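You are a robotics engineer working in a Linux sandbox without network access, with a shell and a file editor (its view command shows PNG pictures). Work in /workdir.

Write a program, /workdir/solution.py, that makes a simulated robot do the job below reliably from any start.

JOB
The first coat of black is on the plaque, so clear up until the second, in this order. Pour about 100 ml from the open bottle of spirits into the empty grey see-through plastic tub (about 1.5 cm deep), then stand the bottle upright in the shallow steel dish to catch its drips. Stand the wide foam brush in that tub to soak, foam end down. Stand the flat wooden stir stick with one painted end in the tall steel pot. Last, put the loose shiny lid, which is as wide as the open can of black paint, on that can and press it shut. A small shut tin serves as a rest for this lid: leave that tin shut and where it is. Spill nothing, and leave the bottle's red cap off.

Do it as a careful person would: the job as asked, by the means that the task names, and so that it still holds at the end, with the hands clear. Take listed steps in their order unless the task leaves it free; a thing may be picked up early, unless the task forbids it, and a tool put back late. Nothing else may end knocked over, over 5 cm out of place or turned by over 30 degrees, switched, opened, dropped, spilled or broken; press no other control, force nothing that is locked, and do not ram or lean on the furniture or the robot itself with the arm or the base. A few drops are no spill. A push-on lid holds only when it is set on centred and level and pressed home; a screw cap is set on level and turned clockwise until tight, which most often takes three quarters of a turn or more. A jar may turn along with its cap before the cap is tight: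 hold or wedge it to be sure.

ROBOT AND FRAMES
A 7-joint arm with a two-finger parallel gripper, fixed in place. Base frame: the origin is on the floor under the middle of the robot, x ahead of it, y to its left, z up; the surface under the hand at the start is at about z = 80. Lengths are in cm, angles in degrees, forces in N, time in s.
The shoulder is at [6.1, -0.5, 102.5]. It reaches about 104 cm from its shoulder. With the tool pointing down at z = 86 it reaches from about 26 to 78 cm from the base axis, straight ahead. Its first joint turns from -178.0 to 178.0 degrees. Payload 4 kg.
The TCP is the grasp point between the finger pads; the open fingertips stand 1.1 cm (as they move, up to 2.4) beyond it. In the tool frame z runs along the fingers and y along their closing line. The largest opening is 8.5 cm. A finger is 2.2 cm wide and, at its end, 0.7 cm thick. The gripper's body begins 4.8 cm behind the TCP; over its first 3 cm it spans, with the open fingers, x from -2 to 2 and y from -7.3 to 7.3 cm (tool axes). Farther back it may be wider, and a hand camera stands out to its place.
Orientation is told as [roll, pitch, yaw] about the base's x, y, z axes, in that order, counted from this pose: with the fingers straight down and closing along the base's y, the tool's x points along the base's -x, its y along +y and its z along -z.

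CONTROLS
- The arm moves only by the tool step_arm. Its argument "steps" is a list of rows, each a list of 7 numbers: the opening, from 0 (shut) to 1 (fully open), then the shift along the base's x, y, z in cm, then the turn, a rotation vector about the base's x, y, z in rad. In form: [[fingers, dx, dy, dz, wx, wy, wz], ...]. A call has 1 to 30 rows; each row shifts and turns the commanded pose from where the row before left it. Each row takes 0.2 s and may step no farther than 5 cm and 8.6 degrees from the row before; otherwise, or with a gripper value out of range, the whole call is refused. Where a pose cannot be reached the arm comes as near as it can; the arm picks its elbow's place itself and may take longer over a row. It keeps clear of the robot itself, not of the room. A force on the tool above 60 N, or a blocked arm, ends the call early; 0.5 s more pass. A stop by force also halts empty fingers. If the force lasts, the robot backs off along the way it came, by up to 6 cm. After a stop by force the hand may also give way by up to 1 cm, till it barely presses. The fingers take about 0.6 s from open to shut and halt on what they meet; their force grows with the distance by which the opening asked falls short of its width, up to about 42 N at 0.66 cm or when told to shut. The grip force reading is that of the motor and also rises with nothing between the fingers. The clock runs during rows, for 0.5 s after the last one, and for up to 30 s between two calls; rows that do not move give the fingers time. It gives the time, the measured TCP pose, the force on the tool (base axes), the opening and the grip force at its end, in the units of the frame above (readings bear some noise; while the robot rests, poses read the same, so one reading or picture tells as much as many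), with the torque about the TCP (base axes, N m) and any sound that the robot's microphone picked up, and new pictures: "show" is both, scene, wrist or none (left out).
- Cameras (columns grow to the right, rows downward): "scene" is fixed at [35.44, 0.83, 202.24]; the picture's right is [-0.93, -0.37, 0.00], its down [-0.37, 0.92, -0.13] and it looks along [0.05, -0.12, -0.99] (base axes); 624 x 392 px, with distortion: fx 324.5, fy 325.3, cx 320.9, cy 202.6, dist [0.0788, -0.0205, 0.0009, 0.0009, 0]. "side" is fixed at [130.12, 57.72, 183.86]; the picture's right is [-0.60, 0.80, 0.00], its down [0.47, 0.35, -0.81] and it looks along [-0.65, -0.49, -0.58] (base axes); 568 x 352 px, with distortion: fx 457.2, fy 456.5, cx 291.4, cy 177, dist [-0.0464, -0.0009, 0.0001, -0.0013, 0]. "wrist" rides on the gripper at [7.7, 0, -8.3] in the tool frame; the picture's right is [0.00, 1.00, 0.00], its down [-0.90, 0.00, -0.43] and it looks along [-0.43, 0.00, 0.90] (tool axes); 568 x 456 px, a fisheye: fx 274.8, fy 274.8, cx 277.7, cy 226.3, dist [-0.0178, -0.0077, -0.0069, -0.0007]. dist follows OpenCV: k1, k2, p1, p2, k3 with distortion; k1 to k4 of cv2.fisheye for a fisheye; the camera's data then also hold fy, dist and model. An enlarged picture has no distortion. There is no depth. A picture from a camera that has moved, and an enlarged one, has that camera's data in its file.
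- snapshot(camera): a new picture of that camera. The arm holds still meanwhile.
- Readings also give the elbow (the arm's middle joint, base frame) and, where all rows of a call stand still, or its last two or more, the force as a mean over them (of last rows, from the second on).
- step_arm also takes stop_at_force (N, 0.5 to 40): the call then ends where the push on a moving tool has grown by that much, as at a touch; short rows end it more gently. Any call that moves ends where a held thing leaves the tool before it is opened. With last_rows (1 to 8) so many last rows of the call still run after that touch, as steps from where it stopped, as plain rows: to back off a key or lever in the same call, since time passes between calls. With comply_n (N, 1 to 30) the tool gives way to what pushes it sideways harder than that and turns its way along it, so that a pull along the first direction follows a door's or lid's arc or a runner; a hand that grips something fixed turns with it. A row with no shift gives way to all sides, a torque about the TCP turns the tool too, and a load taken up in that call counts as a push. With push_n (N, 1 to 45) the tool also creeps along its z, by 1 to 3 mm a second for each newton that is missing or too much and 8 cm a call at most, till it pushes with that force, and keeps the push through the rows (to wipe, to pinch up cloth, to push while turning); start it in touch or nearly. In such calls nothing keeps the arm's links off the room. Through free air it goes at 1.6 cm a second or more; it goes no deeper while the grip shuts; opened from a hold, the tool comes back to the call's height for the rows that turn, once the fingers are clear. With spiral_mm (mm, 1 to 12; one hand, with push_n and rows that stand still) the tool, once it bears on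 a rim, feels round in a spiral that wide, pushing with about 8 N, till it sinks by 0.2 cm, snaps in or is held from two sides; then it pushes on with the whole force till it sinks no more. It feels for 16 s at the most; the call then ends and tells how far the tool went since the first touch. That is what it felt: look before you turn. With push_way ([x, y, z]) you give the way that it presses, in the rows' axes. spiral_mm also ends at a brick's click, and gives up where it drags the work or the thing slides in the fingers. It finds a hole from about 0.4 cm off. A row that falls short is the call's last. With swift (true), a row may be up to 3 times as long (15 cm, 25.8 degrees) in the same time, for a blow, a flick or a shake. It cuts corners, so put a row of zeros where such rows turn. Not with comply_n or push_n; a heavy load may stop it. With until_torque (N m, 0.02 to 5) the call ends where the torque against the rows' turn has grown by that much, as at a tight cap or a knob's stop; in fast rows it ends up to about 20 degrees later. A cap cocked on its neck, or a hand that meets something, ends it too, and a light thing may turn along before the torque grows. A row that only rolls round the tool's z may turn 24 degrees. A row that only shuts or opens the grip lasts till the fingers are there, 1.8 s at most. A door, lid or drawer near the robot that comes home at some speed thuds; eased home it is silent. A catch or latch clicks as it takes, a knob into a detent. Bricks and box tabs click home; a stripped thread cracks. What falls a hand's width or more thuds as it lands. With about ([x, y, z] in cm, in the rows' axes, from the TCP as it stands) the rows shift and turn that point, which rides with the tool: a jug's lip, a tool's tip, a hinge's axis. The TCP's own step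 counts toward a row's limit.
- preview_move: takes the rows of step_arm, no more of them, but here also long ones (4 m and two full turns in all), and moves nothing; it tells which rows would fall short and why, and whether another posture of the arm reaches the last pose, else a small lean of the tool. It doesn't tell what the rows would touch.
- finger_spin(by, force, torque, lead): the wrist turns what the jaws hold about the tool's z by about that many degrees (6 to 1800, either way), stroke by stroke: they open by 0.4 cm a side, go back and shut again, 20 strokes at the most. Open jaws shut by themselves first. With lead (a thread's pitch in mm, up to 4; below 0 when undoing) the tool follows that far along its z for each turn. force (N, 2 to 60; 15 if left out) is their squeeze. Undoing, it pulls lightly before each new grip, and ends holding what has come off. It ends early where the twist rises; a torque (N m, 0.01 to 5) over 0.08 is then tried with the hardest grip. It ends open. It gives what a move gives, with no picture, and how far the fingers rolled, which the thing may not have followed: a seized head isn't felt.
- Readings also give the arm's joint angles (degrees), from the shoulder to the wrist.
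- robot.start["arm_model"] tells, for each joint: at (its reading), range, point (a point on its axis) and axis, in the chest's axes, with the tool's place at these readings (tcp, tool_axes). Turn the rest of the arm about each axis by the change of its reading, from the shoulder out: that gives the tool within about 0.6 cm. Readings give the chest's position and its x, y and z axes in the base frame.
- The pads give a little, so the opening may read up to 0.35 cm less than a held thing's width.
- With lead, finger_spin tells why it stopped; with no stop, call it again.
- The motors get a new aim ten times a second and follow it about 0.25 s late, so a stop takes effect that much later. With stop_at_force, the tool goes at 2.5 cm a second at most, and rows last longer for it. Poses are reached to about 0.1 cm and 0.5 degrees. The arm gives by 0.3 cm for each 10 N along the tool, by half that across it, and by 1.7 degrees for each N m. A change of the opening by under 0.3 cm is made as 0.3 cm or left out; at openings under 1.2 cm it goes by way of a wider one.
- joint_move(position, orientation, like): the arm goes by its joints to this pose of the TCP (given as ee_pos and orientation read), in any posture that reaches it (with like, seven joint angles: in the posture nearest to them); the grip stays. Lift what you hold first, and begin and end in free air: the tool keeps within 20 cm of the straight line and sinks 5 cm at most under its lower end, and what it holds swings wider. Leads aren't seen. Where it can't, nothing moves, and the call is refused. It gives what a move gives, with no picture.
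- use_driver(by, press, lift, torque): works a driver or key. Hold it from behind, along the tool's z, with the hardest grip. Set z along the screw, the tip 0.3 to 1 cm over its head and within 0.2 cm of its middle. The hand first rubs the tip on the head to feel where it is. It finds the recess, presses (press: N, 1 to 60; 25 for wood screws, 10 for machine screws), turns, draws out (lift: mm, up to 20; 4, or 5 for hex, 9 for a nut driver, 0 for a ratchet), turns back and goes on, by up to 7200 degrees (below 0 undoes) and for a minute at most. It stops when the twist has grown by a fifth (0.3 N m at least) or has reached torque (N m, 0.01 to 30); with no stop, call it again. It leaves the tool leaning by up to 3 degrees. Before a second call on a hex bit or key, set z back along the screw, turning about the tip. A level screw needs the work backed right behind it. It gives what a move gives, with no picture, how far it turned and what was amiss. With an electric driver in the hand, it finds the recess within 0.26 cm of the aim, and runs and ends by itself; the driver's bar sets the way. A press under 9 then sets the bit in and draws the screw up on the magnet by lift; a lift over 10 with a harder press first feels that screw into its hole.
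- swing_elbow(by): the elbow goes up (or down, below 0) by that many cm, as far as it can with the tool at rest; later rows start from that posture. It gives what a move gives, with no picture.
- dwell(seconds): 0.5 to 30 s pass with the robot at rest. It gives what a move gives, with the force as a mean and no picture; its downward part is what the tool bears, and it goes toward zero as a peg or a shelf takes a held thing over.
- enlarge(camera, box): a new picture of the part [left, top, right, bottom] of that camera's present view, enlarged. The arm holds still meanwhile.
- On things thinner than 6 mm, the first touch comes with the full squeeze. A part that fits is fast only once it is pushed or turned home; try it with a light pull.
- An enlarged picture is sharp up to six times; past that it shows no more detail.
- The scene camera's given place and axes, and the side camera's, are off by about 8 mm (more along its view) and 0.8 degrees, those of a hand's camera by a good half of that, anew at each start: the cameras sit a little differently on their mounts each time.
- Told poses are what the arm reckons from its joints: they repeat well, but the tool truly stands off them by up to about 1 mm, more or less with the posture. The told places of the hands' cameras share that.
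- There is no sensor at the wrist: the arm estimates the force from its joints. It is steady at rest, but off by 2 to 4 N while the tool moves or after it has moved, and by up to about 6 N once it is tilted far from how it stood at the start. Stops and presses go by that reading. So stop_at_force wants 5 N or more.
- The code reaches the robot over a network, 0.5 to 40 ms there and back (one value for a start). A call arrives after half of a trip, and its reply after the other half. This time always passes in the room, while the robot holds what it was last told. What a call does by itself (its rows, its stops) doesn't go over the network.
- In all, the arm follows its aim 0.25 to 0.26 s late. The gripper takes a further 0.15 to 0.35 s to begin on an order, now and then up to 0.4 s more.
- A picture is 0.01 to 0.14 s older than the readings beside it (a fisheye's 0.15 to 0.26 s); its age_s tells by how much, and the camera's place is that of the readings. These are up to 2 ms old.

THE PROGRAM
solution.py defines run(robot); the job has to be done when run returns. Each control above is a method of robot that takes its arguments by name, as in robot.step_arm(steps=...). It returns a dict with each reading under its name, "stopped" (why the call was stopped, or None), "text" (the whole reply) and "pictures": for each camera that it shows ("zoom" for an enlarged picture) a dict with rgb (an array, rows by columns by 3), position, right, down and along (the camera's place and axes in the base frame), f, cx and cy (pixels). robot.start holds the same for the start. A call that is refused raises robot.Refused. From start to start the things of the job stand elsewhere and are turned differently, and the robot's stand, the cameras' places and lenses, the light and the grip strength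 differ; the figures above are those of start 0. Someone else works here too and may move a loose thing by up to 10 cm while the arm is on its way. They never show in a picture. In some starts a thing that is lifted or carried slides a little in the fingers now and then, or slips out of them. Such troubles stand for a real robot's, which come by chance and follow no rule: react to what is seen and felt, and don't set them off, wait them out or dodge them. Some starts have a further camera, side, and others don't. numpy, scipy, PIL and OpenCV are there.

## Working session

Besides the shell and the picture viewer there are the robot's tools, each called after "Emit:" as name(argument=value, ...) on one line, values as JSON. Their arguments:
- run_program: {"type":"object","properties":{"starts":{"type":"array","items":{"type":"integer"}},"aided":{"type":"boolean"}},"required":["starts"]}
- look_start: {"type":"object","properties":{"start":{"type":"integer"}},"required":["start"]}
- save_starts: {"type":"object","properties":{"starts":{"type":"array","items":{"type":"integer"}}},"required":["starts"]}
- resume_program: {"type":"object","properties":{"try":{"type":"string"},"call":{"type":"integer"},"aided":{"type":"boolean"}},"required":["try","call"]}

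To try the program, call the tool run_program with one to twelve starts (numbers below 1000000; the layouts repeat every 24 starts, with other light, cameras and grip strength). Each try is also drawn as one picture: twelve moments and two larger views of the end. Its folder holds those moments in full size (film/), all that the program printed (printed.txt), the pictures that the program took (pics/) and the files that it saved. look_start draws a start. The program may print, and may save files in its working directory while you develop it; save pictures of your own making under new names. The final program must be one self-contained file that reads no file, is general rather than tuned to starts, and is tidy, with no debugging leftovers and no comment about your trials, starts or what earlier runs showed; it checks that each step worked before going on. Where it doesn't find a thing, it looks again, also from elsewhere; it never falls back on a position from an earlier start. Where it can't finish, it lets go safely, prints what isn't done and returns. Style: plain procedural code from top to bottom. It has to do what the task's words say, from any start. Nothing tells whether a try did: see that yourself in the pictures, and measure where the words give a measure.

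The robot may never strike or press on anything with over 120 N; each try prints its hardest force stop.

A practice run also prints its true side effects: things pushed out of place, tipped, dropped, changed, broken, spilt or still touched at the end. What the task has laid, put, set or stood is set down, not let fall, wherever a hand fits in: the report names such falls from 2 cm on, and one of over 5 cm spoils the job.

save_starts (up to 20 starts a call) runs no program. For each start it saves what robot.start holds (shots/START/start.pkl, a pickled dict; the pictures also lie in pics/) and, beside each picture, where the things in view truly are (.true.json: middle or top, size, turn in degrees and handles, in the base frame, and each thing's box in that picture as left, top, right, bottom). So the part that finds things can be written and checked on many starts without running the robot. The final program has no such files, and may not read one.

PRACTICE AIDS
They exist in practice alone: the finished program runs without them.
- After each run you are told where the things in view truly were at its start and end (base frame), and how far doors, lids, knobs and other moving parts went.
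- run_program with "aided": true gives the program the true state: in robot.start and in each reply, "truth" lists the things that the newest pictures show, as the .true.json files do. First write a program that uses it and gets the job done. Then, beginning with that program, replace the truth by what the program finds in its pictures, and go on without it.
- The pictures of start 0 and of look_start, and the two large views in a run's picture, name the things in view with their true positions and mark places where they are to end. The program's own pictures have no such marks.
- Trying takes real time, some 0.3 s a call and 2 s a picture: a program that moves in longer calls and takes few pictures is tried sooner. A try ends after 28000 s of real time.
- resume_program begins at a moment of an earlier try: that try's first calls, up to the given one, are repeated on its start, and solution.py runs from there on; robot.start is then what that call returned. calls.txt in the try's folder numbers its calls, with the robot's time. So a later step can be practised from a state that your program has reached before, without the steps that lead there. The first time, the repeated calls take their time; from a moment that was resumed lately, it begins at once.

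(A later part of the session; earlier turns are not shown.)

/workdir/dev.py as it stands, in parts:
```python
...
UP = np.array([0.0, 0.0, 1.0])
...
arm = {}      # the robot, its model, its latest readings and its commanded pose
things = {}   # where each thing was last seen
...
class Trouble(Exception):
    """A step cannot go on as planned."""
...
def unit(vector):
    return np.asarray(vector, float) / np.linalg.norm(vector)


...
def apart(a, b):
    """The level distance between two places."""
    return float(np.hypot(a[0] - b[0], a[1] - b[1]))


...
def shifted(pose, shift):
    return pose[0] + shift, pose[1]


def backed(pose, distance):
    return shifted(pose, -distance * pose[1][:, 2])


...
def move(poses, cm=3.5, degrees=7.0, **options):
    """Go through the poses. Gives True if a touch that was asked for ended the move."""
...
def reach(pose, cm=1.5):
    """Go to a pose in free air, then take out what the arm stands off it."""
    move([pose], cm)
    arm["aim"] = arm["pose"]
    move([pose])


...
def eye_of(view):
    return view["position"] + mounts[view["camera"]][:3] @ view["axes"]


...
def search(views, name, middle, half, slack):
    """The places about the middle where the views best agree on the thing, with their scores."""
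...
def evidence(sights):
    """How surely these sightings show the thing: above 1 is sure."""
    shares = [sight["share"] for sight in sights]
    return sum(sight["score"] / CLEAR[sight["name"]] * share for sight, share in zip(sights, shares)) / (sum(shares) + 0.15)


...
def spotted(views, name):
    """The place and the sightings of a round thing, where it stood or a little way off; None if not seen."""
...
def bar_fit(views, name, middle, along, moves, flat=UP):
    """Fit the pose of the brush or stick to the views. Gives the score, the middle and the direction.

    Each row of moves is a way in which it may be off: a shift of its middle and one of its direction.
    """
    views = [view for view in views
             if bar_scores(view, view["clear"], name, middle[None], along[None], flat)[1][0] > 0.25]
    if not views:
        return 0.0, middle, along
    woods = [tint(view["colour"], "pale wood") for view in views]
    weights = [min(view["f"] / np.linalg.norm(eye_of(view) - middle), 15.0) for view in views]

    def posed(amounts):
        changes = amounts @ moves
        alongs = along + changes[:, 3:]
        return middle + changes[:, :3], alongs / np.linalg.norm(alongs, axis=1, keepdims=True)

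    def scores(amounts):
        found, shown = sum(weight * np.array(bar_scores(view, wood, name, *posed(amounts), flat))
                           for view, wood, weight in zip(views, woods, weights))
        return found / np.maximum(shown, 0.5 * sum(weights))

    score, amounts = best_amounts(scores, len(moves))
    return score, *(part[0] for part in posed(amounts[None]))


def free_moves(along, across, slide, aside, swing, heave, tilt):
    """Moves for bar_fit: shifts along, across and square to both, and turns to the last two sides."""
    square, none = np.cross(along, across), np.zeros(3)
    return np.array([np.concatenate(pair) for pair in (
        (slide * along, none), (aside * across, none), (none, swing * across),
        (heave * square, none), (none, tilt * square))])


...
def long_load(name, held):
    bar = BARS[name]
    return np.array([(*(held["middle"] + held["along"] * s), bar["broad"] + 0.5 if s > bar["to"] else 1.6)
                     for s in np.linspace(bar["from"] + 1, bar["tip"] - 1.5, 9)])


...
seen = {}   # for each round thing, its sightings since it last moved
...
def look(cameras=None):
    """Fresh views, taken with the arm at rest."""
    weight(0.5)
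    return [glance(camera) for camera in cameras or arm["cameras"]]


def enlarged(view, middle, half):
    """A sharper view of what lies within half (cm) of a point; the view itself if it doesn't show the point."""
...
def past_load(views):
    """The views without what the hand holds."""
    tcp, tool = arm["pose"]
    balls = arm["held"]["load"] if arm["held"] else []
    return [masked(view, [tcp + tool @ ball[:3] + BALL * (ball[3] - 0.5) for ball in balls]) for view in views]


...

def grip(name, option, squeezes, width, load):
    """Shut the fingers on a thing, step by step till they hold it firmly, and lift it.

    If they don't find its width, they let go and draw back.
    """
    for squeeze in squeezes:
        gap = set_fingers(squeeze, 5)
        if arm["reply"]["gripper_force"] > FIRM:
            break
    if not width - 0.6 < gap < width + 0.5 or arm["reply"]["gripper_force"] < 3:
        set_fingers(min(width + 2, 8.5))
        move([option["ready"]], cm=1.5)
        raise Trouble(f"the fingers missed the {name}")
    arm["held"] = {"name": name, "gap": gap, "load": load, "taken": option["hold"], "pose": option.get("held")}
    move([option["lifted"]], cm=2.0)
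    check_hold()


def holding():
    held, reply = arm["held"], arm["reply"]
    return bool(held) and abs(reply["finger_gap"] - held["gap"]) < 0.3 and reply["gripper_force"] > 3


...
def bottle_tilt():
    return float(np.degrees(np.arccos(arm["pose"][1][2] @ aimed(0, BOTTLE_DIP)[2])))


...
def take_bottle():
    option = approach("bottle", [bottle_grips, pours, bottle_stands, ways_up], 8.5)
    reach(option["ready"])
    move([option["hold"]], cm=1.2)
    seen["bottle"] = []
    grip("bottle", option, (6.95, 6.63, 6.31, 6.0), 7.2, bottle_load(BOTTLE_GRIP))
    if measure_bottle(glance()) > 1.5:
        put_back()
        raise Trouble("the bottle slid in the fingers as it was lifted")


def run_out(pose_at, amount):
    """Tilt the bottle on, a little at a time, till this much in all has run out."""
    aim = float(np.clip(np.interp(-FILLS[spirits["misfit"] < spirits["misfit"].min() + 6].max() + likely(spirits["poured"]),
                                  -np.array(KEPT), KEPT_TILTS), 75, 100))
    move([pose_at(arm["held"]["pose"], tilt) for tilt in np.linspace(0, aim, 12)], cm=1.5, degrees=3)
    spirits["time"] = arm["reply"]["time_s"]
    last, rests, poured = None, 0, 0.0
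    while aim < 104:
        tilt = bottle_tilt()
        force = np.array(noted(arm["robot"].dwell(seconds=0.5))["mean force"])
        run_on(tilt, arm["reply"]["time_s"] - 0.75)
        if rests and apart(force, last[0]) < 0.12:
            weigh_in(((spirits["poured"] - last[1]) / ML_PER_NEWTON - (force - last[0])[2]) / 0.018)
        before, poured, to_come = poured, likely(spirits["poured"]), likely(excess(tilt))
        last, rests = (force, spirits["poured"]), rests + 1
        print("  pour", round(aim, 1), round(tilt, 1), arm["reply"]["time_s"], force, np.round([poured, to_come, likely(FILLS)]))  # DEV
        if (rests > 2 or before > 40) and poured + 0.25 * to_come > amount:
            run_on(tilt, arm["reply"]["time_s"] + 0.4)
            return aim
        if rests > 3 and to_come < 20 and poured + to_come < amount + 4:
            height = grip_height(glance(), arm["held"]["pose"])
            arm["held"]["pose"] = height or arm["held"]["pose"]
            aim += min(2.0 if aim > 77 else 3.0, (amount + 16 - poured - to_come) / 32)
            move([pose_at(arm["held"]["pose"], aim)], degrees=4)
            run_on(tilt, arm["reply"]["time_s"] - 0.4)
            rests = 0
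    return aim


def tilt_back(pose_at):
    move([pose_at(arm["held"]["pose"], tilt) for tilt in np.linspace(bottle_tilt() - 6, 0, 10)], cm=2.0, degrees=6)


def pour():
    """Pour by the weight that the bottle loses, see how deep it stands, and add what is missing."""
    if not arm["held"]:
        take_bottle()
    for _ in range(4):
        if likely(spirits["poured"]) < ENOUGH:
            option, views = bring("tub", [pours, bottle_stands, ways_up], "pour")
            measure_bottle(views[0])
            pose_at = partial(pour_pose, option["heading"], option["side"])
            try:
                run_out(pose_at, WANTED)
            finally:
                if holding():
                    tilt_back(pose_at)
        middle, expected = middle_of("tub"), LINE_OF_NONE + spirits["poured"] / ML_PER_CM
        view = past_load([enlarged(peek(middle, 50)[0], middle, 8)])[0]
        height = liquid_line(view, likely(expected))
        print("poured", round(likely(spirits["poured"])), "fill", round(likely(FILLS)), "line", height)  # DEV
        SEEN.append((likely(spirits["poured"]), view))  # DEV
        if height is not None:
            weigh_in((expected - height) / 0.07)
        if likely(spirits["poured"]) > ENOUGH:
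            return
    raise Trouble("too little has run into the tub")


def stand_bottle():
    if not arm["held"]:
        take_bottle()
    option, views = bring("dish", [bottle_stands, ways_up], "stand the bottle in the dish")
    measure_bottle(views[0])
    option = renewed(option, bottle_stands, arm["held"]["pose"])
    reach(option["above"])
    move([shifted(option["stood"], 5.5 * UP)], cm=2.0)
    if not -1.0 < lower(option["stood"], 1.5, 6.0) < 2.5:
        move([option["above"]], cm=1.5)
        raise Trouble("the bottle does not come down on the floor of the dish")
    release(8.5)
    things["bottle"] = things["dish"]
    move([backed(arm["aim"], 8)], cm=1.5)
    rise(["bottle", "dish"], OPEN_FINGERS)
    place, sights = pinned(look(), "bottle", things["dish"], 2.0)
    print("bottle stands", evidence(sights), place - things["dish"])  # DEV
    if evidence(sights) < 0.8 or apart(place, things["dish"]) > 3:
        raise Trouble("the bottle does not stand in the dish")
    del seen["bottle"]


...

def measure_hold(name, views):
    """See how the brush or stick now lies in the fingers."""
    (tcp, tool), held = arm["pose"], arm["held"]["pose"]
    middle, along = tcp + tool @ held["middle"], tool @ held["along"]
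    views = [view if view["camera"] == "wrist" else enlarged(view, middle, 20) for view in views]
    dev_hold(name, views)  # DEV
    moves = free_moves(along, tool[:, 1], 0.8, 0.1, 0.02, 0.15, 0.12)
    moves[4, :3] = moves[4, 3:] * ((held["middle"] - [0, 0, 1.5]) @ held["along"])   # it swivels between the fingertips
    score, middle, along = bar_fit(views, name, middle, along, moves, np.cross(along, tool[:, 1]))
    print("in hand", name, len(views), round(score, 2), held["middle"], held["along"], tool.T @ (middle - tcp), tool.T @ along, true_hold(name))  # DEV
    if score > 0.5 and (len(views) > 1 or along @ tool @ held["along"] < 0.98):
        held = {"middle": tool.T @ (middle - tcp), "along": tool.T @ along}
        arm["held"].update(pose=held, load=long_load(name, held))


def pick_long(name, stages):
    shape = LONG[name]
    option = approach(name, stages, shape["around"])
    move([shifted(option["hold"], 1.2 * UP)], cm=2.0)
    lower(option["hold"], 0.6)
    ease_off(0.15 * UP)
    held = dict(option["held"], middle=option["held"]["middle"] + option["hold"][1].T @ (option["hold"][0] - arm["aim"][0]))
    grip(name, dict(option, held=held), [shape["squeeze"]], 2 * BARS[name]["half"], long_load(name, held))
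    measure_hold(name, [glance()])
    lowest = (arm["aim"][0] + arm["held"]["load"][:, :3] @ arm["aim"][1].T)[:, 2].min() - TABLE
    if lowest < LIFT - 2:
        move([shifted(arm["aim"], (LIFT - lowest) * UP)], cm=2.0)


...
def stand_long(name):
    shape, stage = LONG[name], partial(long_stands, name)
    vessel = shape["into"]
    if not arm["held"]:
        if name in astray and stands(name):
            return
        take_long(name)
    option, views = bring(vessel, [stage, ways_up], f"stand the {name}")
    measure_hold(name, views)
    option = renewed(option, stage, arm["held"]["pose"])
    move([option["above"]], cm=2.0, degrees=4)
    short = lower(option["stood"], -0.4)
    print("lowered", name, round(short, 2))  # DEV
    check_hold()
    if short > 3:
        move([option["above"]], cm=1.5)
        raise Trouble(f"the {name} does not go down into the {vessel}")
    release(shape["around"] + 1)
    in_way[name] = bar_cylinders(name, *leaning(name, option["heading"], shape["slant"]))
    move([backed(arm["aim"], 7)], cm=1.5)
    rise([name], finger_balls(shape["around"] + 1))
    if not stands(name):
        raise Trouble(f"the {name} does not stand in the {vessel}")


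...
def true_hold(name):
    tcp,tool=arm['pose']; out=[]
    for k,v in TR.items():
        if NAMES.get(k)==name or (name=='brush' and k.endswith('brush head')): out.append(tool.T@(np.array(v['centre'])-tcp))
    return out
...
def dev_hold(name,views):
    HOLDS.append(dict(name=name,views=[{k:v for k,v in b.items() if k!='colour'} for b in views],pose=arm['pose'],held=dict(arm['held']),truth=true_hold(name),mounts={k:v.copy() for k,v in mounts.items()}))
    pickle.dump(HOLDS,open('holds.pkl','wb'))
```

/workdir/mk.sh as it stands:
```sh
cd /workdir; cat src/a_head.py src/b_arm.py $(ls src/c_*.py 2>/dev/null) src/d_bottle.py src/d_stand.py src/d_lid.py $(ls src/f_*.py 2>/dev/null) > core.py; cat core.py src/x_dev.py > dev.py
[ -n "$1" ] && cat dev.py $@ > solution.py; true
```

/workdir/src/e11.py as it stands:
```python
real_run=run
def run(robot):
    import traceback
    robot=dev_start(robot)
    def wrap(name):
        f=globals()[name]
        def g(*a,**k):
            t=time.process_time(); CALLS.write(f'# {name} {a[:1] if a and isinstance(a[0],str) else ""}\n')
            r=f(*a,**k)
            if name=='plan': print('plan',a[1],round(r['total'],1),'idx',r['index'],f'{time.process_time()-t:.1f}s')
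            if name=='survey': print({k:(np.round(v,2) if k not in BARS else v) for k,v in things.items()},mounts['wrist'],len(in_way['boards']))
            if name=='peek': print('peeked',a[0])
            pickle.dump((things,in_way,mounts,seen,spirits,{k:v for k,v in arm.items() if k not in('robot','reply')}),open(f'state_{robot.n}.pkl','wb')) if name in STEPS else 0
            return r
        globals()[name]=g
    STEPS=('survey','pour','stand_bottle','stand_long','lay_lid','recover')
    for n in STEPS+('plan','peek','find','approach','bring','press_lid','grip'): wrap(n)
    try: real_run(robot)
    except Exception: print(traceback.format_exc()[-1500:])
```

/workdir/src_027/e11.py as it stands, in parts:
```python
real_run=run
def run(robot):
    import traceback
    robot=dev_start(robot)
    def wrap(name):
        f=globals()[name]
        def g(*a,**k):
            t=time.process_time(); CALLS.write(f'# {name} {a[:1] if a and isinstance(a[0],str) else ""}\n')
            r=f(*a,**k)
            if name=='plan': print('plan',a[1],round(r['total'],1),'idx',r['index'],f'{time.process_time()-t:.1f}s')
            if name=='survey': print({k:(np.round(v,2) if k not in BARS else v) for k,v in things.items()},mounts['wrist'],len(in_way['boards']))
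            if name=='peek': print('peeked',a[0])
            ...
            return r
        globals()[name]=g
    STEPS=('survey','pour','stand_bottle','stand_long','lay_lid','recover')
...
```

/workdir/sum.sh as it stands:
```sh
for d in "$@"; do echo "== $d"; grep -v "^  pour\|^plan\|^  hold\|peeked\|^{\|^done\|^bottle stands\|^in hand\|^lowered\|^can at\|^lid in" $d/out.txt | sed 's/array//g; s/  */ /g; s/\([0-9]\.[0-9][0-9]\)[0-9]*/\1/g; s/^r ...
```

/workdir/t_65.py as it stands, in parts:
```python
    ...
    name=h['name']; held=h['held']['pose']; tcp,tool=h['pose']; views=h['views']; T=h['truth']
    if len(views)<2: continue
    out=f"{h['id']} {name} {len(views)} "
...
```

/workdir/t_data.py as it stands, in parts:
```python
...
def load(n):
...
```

View /tmp/m.png

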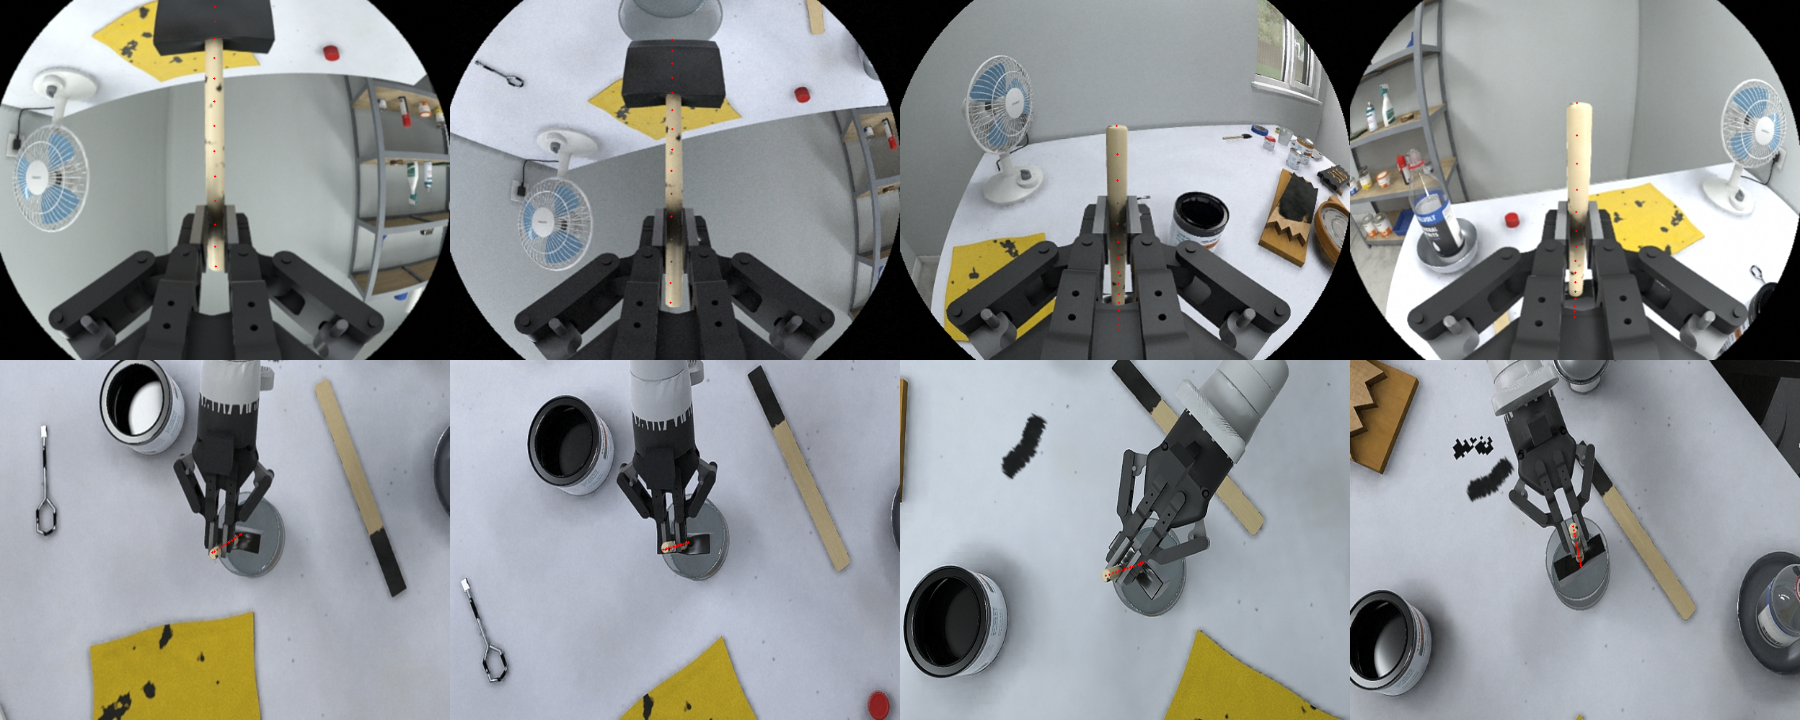

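```bash
cd /workdir; cat > ed.py <<'E'
def sub(f,a,b,n=1):
    f='/workdir/src/'+f+'.py'; s=open(f).read(); assert s.count(a)>=1,(f,a); open(f,'w').write(s.replace(a,b) if n==0 else s.replace(a,b,n))
def swap(f,start,end,new):
    f='/workdir/src/'+f+'.py'; s=open(f).read(); a=s.index(start); b=s.index(end,a+1); open(f,'w').write(s[:a]+new+s[b:])
E
python - <<'E'
from ed import *
sub('c_4long','''    weights = [min(view["f"] / np.linalg.norm(eye_of(view) - middle), 15.0) for view in views]
''','''    rays = [eye_of(view) - middle for view in views]
    weights = [min(view["f"] / np.linalg.norm(ray), 15.0) * (1.01 - (unit(ray) @ along) ** 2) for view, ray in zip(views, rays)]
''')
E
sh mk.sh src/e11.py; python t_65.py | sort -k2,2 -k3,3 -s
```

```text
129.1 brush 2 prior [ 0.07 -0.26] | 0.73 [ 0.26 -0.  ] -0.00 | 0.72 [-0.17  0.01] -0.02 | 0.79 [0.12 0.72] -0.11
132.1 brush 2 prior [-0.15 -0.35] | 0.90 [ 0.2  -0.69] 0.01 | 0.90 [ 0.21 -0.84] 0.02 | 0.89 [ 0.23 -1.  ] 0.04
133.1 brush 2 prior [ 0.27 -0.86] | 0.91 [ 0.5  -1.11] -0.00 | 0.91 [ 0.47 -1.01] -0.01 | 0.92 [ 0.44 -0.91] -0.02
134.1 brush 2 prior [0.01 0.03] | 0.63 [-0.03  0.05] -0.00 | 0.66 [0.09 0.38] 0.02 | 0.66 [0.09 0.41] 0.03
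136.1 brush 2 prior [ 0.13 -0.1 ] | 0.72 [0.2  0.02] 0.01 | 0.73 [0.14 0.1 ] 0.02 | 0.72 [0.17 0.25] 0.03
137.1 brush 2 prior [-0.01 -1.45] | 0.90 [-0.13 -1.16] 0.01 | 0.90 [-0.11 -1.09] 0.03 | 0.90 [-0.1  -1.06] 0.04
122.1 brush 3 prior [ 0.3 -0.7] | 0.62 [ 0.25 -0.68] -0.00 | 0.63 [ 0.24 -0.66] -0.01 | 0.62 [ 0.24 -0.64] -0.01
130.1 brush 3 prior [ 0.28 -0.3 ] | 0.78 [ 0.02 -0.8 ] 0.01 | 0.79 [ 0.03 -0.96] 0.02 | 0.78 [0.04 0.77] -0.11
131.1 brush 3 prior [ 0.16 -0.03] | 0.72 [0.32 0.12] -0.00 | 0.74 [0.5 0.4] -0.01 | 0.74 [0.51 0.41] -0.01
135.1 brush 3 prior [-0.06 -0.82] | 0.77 [-0.01 -0.82] 0.00 | 0.77 [-0.   -0.83] 0.00 | 0.77 [-0.01 -0.83] 0.00
138.1 brush 3 prior [ 0.31 -0.2 ] | 0.68 [ 0.33 -0.29] 0.01 | 0.72 [ 0.41 -0.42] 0.03 | 0.78 [ 0.66 -1.81] 0.12
140.1 brush 3 prior [ 0.55 -0.8 ] | 0.78 [ 0.74 -1.23] -0.01 | 0.68 [ 0.81 -0.88] 0.02 | 0.69 [ 0.83 -1.18] 0.05
129.3 stick 2 prior [-0.26 -0.61] | 0.89 [-0.51 -0.38] 0.00 | 0.89 [-0.52 -0.43] 0.01 | 0.88 [ 0.49 -0.28] -0.05
132.4 stick 2 prior [-0.01 -0.2 ] | 0.69 [-0.08 -0.07] 0.00 | 0.69 [-0.09 -0.07] 0.00 | 0.69 [-0.1  -0.07] 0.00
133.3 stick 2 prior [-0.25  0.03] | 0.82 [-0.03  0.01] -0.01 | 0.82 [-0.02  0.1 ] -0.01 | 0.82 [-0.    0.16] -0.02
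134.3 stick 2 prior [-0.13  0.03] | 0.81 [-0.05  0.12] -0.01 | 0.81 [-0.05  0.12] -0.01 | 0.81 [-0.05  0.12] -0.01
137.3 stick 2 prior [ 0.14 -0.45] | 0.58 [-0.12 -0.33] -0.00 | 0.67 [0.22 0.18] -0.07 | 0.67 [0.22 0.19] -0.07
122.3 stick 3 prior [-0.24 -0.16] | 0.80 [ 0.05 -0.19] -0.00 | 0.81 [ 0.09 -0.09] -0.01 | 0.81 [ 0.09 -0.09] -0.01
130.3 stick 3 prior [-0.1  -0.24] | 0.59 [-0.09  0.01] 0.00 | 0.59 [-0.09  0.01] 0.00 | 0.59 [-0.24 -0.04] -0.00
131.3 stick 3 prior [-0.06 -0.04] | 0.56 [0.05 0.11] 0.00 | 0.56 [0.05 0.1 ] 0.00 | 0.56 [0.05 0.1 ] 0.00
138.3 stick 3 prior [-0.06 -0.26] | 0.51 [-0.16 -0.24] -0.01 | 0.55 [0.05 0.09] -0.03 | 0.55 [0.05 0.09] -0.03
140.3 stick 3 prior [-0.12 -0.43] | 0.61 [-0.07 -0.22] 0.02 | 0.71 [-0.22 -0.16] 0.05 | 0.71 [-0.22 -0.16] 0.06
```

```bash
cd /workdir; sed -i 's/if len(views)<2: continue/if len(views)>1: continue/' t_65.py; python t_65.py | sort -k2,2 -k3,3 -s
```

```text
122.0 brush 1 prior [ 0.17 -0.27] | 0.93 [ 0.58 -0.44] 0.00 | 0.94 [ 0.67 -0.68] 0.02 | 0.94 [ 0.74 -2.07] 0.14
129.0 brush 1 prior [ 0.08 -0.36] | 0.93 [ 0.33 -0.37] 0.00 | 0.93 [ 0.37 -0.24] 0.01 | 0.93 [ 0.36 -1.19] 0.08
130.0 brush 1 prior [ 0.29 -0.17] | 0.95 [ 0.19 -0.51] -0.01 | 0.96 [ 0.15 -0.23] -0.03 | 0.96 [0.1  0.75] -0.10
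131.0 brush 1 prior [ 0.11 -0.01] | 0.93 [ 0.25 -0.37] 0.00 | 0.93 [ 0.27 -0.44] 0.01 | 0.93 [ 0.27 -0.45] 0.01
132.0 brush 1 prior [-0.15 -0.3 ] | 0.96 [ 0.13 -0.62] 0.00 | 0.97 [ 0.14 -0.74] 0.01 | 0.95 [-0.05 -2.29] 0.14
133.0 brush 1 prior [ 0.15 -0.88] | 0.88 [ 0.04 -1.08] 0.00 | 0.90 [ 0.1  -1.39] 0.03 | 0.92 [ 0.23 -1.93] 0.08
134.0 brush 1 prior [-0.   0.1] | 0.66 [-0.01  0.04] -0.00 | 0.71 [0.01 0.58] 0.03 | 0.71 [0.05 0.6 ] 0.04
135.0 brush 1 prior [ 0.02 -0.66] | 0.72 [-0.04 -0.67] -0.00 | 0.72 [-0.04 -0.62] 0.00 | 0.72 [-0.03 -0.83] -0.01
136.0 brush 1 prior [ 0.15 -0.13] | 0.75 [0.14 0.03] 0.00 | 0.75 [0.16 0.04] 0.01 | 0.75 [0.17 0.09] 0.02
137.0 brush 1 prior [-0.01 -0.79] | 0.88 [-0.03 -0.81] 0.00 | 0.88 [-0.04 -0.79] 0.00 | 0.87 [-0.02 -0.8 ] 0.00
138.0 brush 1 prior [ 0.32 -0.19] | 0.93 [ 0.39 -0.17] 0.00 | 0.94 [ 0.47 -0.51] 0.02 | 0.95 [ 0.51 -0.65] 0.04
140.0 brush 1 prior [ 0.25 -0.25] | 0.99 [ 0.46 -0.74] -0.01 | 0.98 [ 0.45 -0.59] -0.02 | 0.86 [0.21 0.38] -0.08
122.2 stick 1 prior [ 0.12 -0.09] | 0.98 [ 0.   -0.16] -0.00 | 0.99 [ 0.17 -0.05] -0.01 | 0.99 [0.4  0.12] -0.03
129.2 stick 1 prior [-0.19 -0.72] | 0.99 [-0.11 -0.65] -0.00 | 0.99 [-0.1  -0.62] -0.01 | 1.00 [ 0.43 -0.31] -0.05
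130.2 stick 1 prior [-0.02 -0.2 ] | 0.99 [-0.06 -0.25] -0.00 | 0.99 [-0.05 -0.24] -0.00 | 0.99 [ 0.1  -0.26] -0.01
131.2 stick 1 prior [-0.11 -0.06] | 0.99 [-0.01 -0.11] 0.00 | 0.99 [-0.01 -0.1 ] 0.00 | 0.99 [-0.01 -0.1 ] 0.00
132.2 stick 1 prior [ 0.   -0.16] | 1.00 [ 0.01 -0.18] -0.00 | 1.00 [ 0.02 -0.17] -0.00 | 1.00 [ 0.1  -0.26] -0.03
132.3 stick 1 prior [-0.04 -0.08] | 0.83 [-0.17 -0.05] 0.00 | 0.83 [-0.17  0.02] 0.01 | 0.83 [-0.23  0.04] 0.02
133.2 stick 1 prior [-0.3  -0.07] | 0.98 [-0.08 -0.09] -0.00 | 0.98 [-0.03  0.02] -0.01 | 0.99 [-0.01 -0.05] -0.04
134.2 stick 1 prior [-0.15  0.03] | 0.99 [-0.07 -0.05] 0.00 | 0.99 [-0.08 -0.07] 0.00 | 0.99 [-0.09 -0.07] 0.01
135.2 stick 1 prior [-0.19 -0.08] | 0.98 [-0.26 -0.12] -0.00 | 0.98 [-0.19 -0.13] -0.01 | 0.99 [ 0.2  -0.17] -0.04
137.2 stick 1 prior [ 0.01 -0.07] | 0.99 [ 0.09 -0.11] 0.00 | 0.99 [ 0.06 -0.13] 0.01 | 0.99 [-0.13 -0.4 ] 0.05
138.2 stick 1 prior [ 0.03 -0.22] | 0.95 [ 0.06 -0.25] -0.00 | 0.95 [ 0.06 -0.24] -0.00 | 0.95 [ 0.07 -0.24] -0.00
140.2 stick 1 prior [ 0.07 -0.18] | 1.00 [ 0.09 -0.23] -0.00 | 1.00 [ 0.21 -0.29] -0.00 | 1.01 [ 0.34 -0.34] -0.03
```

```bash
cd /workdir; python - <<'E'
from ed import *
swap('f_2steps','def measure_hold(','def pick_long(','''def measure_hold(name, views):
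    """See how the brush or stick now lies in the fingers: much as before, unless a swivel fits clearly better."""
    (tcp, tool), held = arm["pose"], arm["held"]["pose"]
    middle, along = tcp + tool @ held["middle"], tool @ held["along"]
    views, fits = [view if view["camera"] == "wrist" else enlarged(view, middle, 20) for view in views], []
    dev_hold(name, views)  # DEV
    for slide, swivel in ((0.3, 0.015), (0.8, 0.12)):
        moves = free_moves(along, tool[:, 1], slide, 0.1, 0.02, 0.1, swivel)
        moves[4, :3] = moves[4, 3:] * ((held["middle"] - [0, 0, 1.5]) @ held["along"])   # about the fingertips
        fits.append(bar_fit(views, name, middle, along, moves, np.cross(along, tool[:, 1])))
    swivelled = fits[1][0] > fits[0][0] + 0.12
    score, middle, along = fits[swivelled]
    print("in hand", name, len(views), round(score, 2), swivelled, held["middle"], held["along"], tool.T @ (middle - tcp), tool.T @ along, true_hold(name))  # DEV
    if score > 0.5 and (swivelled or len(views) > 1):
        held = {"middle": tool.T @ (middle - tcp), "along": tool.T @ along}
        arm["held"].update(pose=held, load=long_load(name, held))


''')
E
sh mk.sh src/e11.py; cat > t_67.py <<'E'
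import pickle,glob,re,numpy as np,sys
for d in sorted(glob.glob(sys.argv[1])):
    fs=sorted(glob.glob(d+'/state_*.pkl'),key=lambda f:int(re.findall(r'(\d+)\.pkl',f)[0]))
    if not fs: continue
    S=[pickle.load(open(f,'rb'))[0] for f in fs]; out=[]
    for k in ('tub','dish','pot','can','tin'):
        if k in S[0]:
            m=max(np.linalg.norm(s[k]-S[0][k]) for s in S)
            if m>1: out.append((k,round(m,1)))
    txt=open(d+'/spy.txt').read()
    for k in ('bottle','brush','stick','lid'):
        m=re.search(r"# grip \('"+k+r"',\)\n\d+ \w+ t=\S+ p=(\[.*?\])",txt)
        if m and k in S[0]:
            p=np.array(eval(m[1]))
            if k in('bottle','lid'):
                e=np.linalg.norm(p[:2]-S[0][k])-(6.4 if k=='lid' else 0)
            else: e=abs(np.cross(S[0][k]['along'][:2],p[:2]-S[0][k]['middle'][:2]))
            if abs(e)>1: out.append((k,round(e,1)))
    n=len(re.findall('missed',open(d+'/out.txt').read()))
    if out or n: print(d,out,n)
E
python t_67.py 'runs/02[4-9]*' 2>/dev/null;  python t_67.py 'runs/03*' 2>/dev/null
```

```text
runs/024_start56 [('tub', np.float64(2.0))] 0
runs/032_start129 [] 1
runs/032_start132 [('tub', np.float64(2.8))] 0
runs/032_start136 [] 8
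```

```bash
cd /workdir; python - <<'E'
from ed import *
sub('f_2steps','''def grip(name, option''','''def confirm(name, way_back):
    """Look once more at a round thing that the hand is closing in on. If it now stands elsewhere, draw back."""
    fit = spotted(past_load(look()), name)
    print("confirm", name, fit and (round(evidence(fit[1]), 1), len(fit[1]), fit[0] - things[name]))  # DEV
    if fit and apart(fit[0], things[name]) > 2:
        things[name], seen[name] = fit
        move(way_back, cm=1.5, degrees=5)
        raise Trouble(f"the {name} has been moved")


def grip(name, option''')
sub('f_2steps','''    reach(option["ready"])
    move([option["hold"]], cm=1.2)
    seen["bottle"] = []
''','''    reach(option["ready"])
    for distance in (7.0, 4.5):
        move([backed(option["hold"], distance)], cm=1.2)
        confirm("bottle", [option["ready"]])
    move([option["hold"]], cm=1.2)
    seen["bottle"] = []
''')
sub('f_2steps','''    move([pose_at(arm["held"]["pose"], tilt) for tilt in np.linspace(0, aim, 12)], cm=1.5, degrees=3)
''','''    move([pose_at(arm["held"]["pose"], tilt) for tilt in range(0, 61, 10)], cm=1.5, degrees=3)
    confirm("tub", [pose_at(arm["held"]["pose"], tilt) for tilt in range(50, -1, -10)])
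    move([pose_at(arm["held"]["pose"], tilt) for tilt in np.linspace(60, aim, 5)], cm=1.5, degrees=3)
''')
sub('f_2steps','''                if holding():
                    tilt_back(pose_at)''','''                if holding() and bottle_tilt() > 10:
                    tilt_back(pose_at)''')
sub('f_2steps','''    move([shifted(option["stood"], 5.5 * UP)], cm=2.0)
''','''    move([shifted(option["stood"], 5.5 * UP)], cm=2.0)
    confirm("dish", [option["above"]])
''')
sub('f_2steps','''    move([option["above"]], cm=2.0, degrees=4)
    reach(shifted(option["laid"], 0.8 * UP))
''','''    move([option["above"]], cm=2.0, degrees=4)
    confirm("can", option["legs"][0]["poses"][-1:])
    reach(shifted(option["laid"], 0.8 * UP))
''')
E
sh mk.sh src/e19.py; python -c "import solution"; sed -i 's/\\|^lid in"/\\|^lid in\\|^confirm"/' sum.sh
```

```text
(no output)
```

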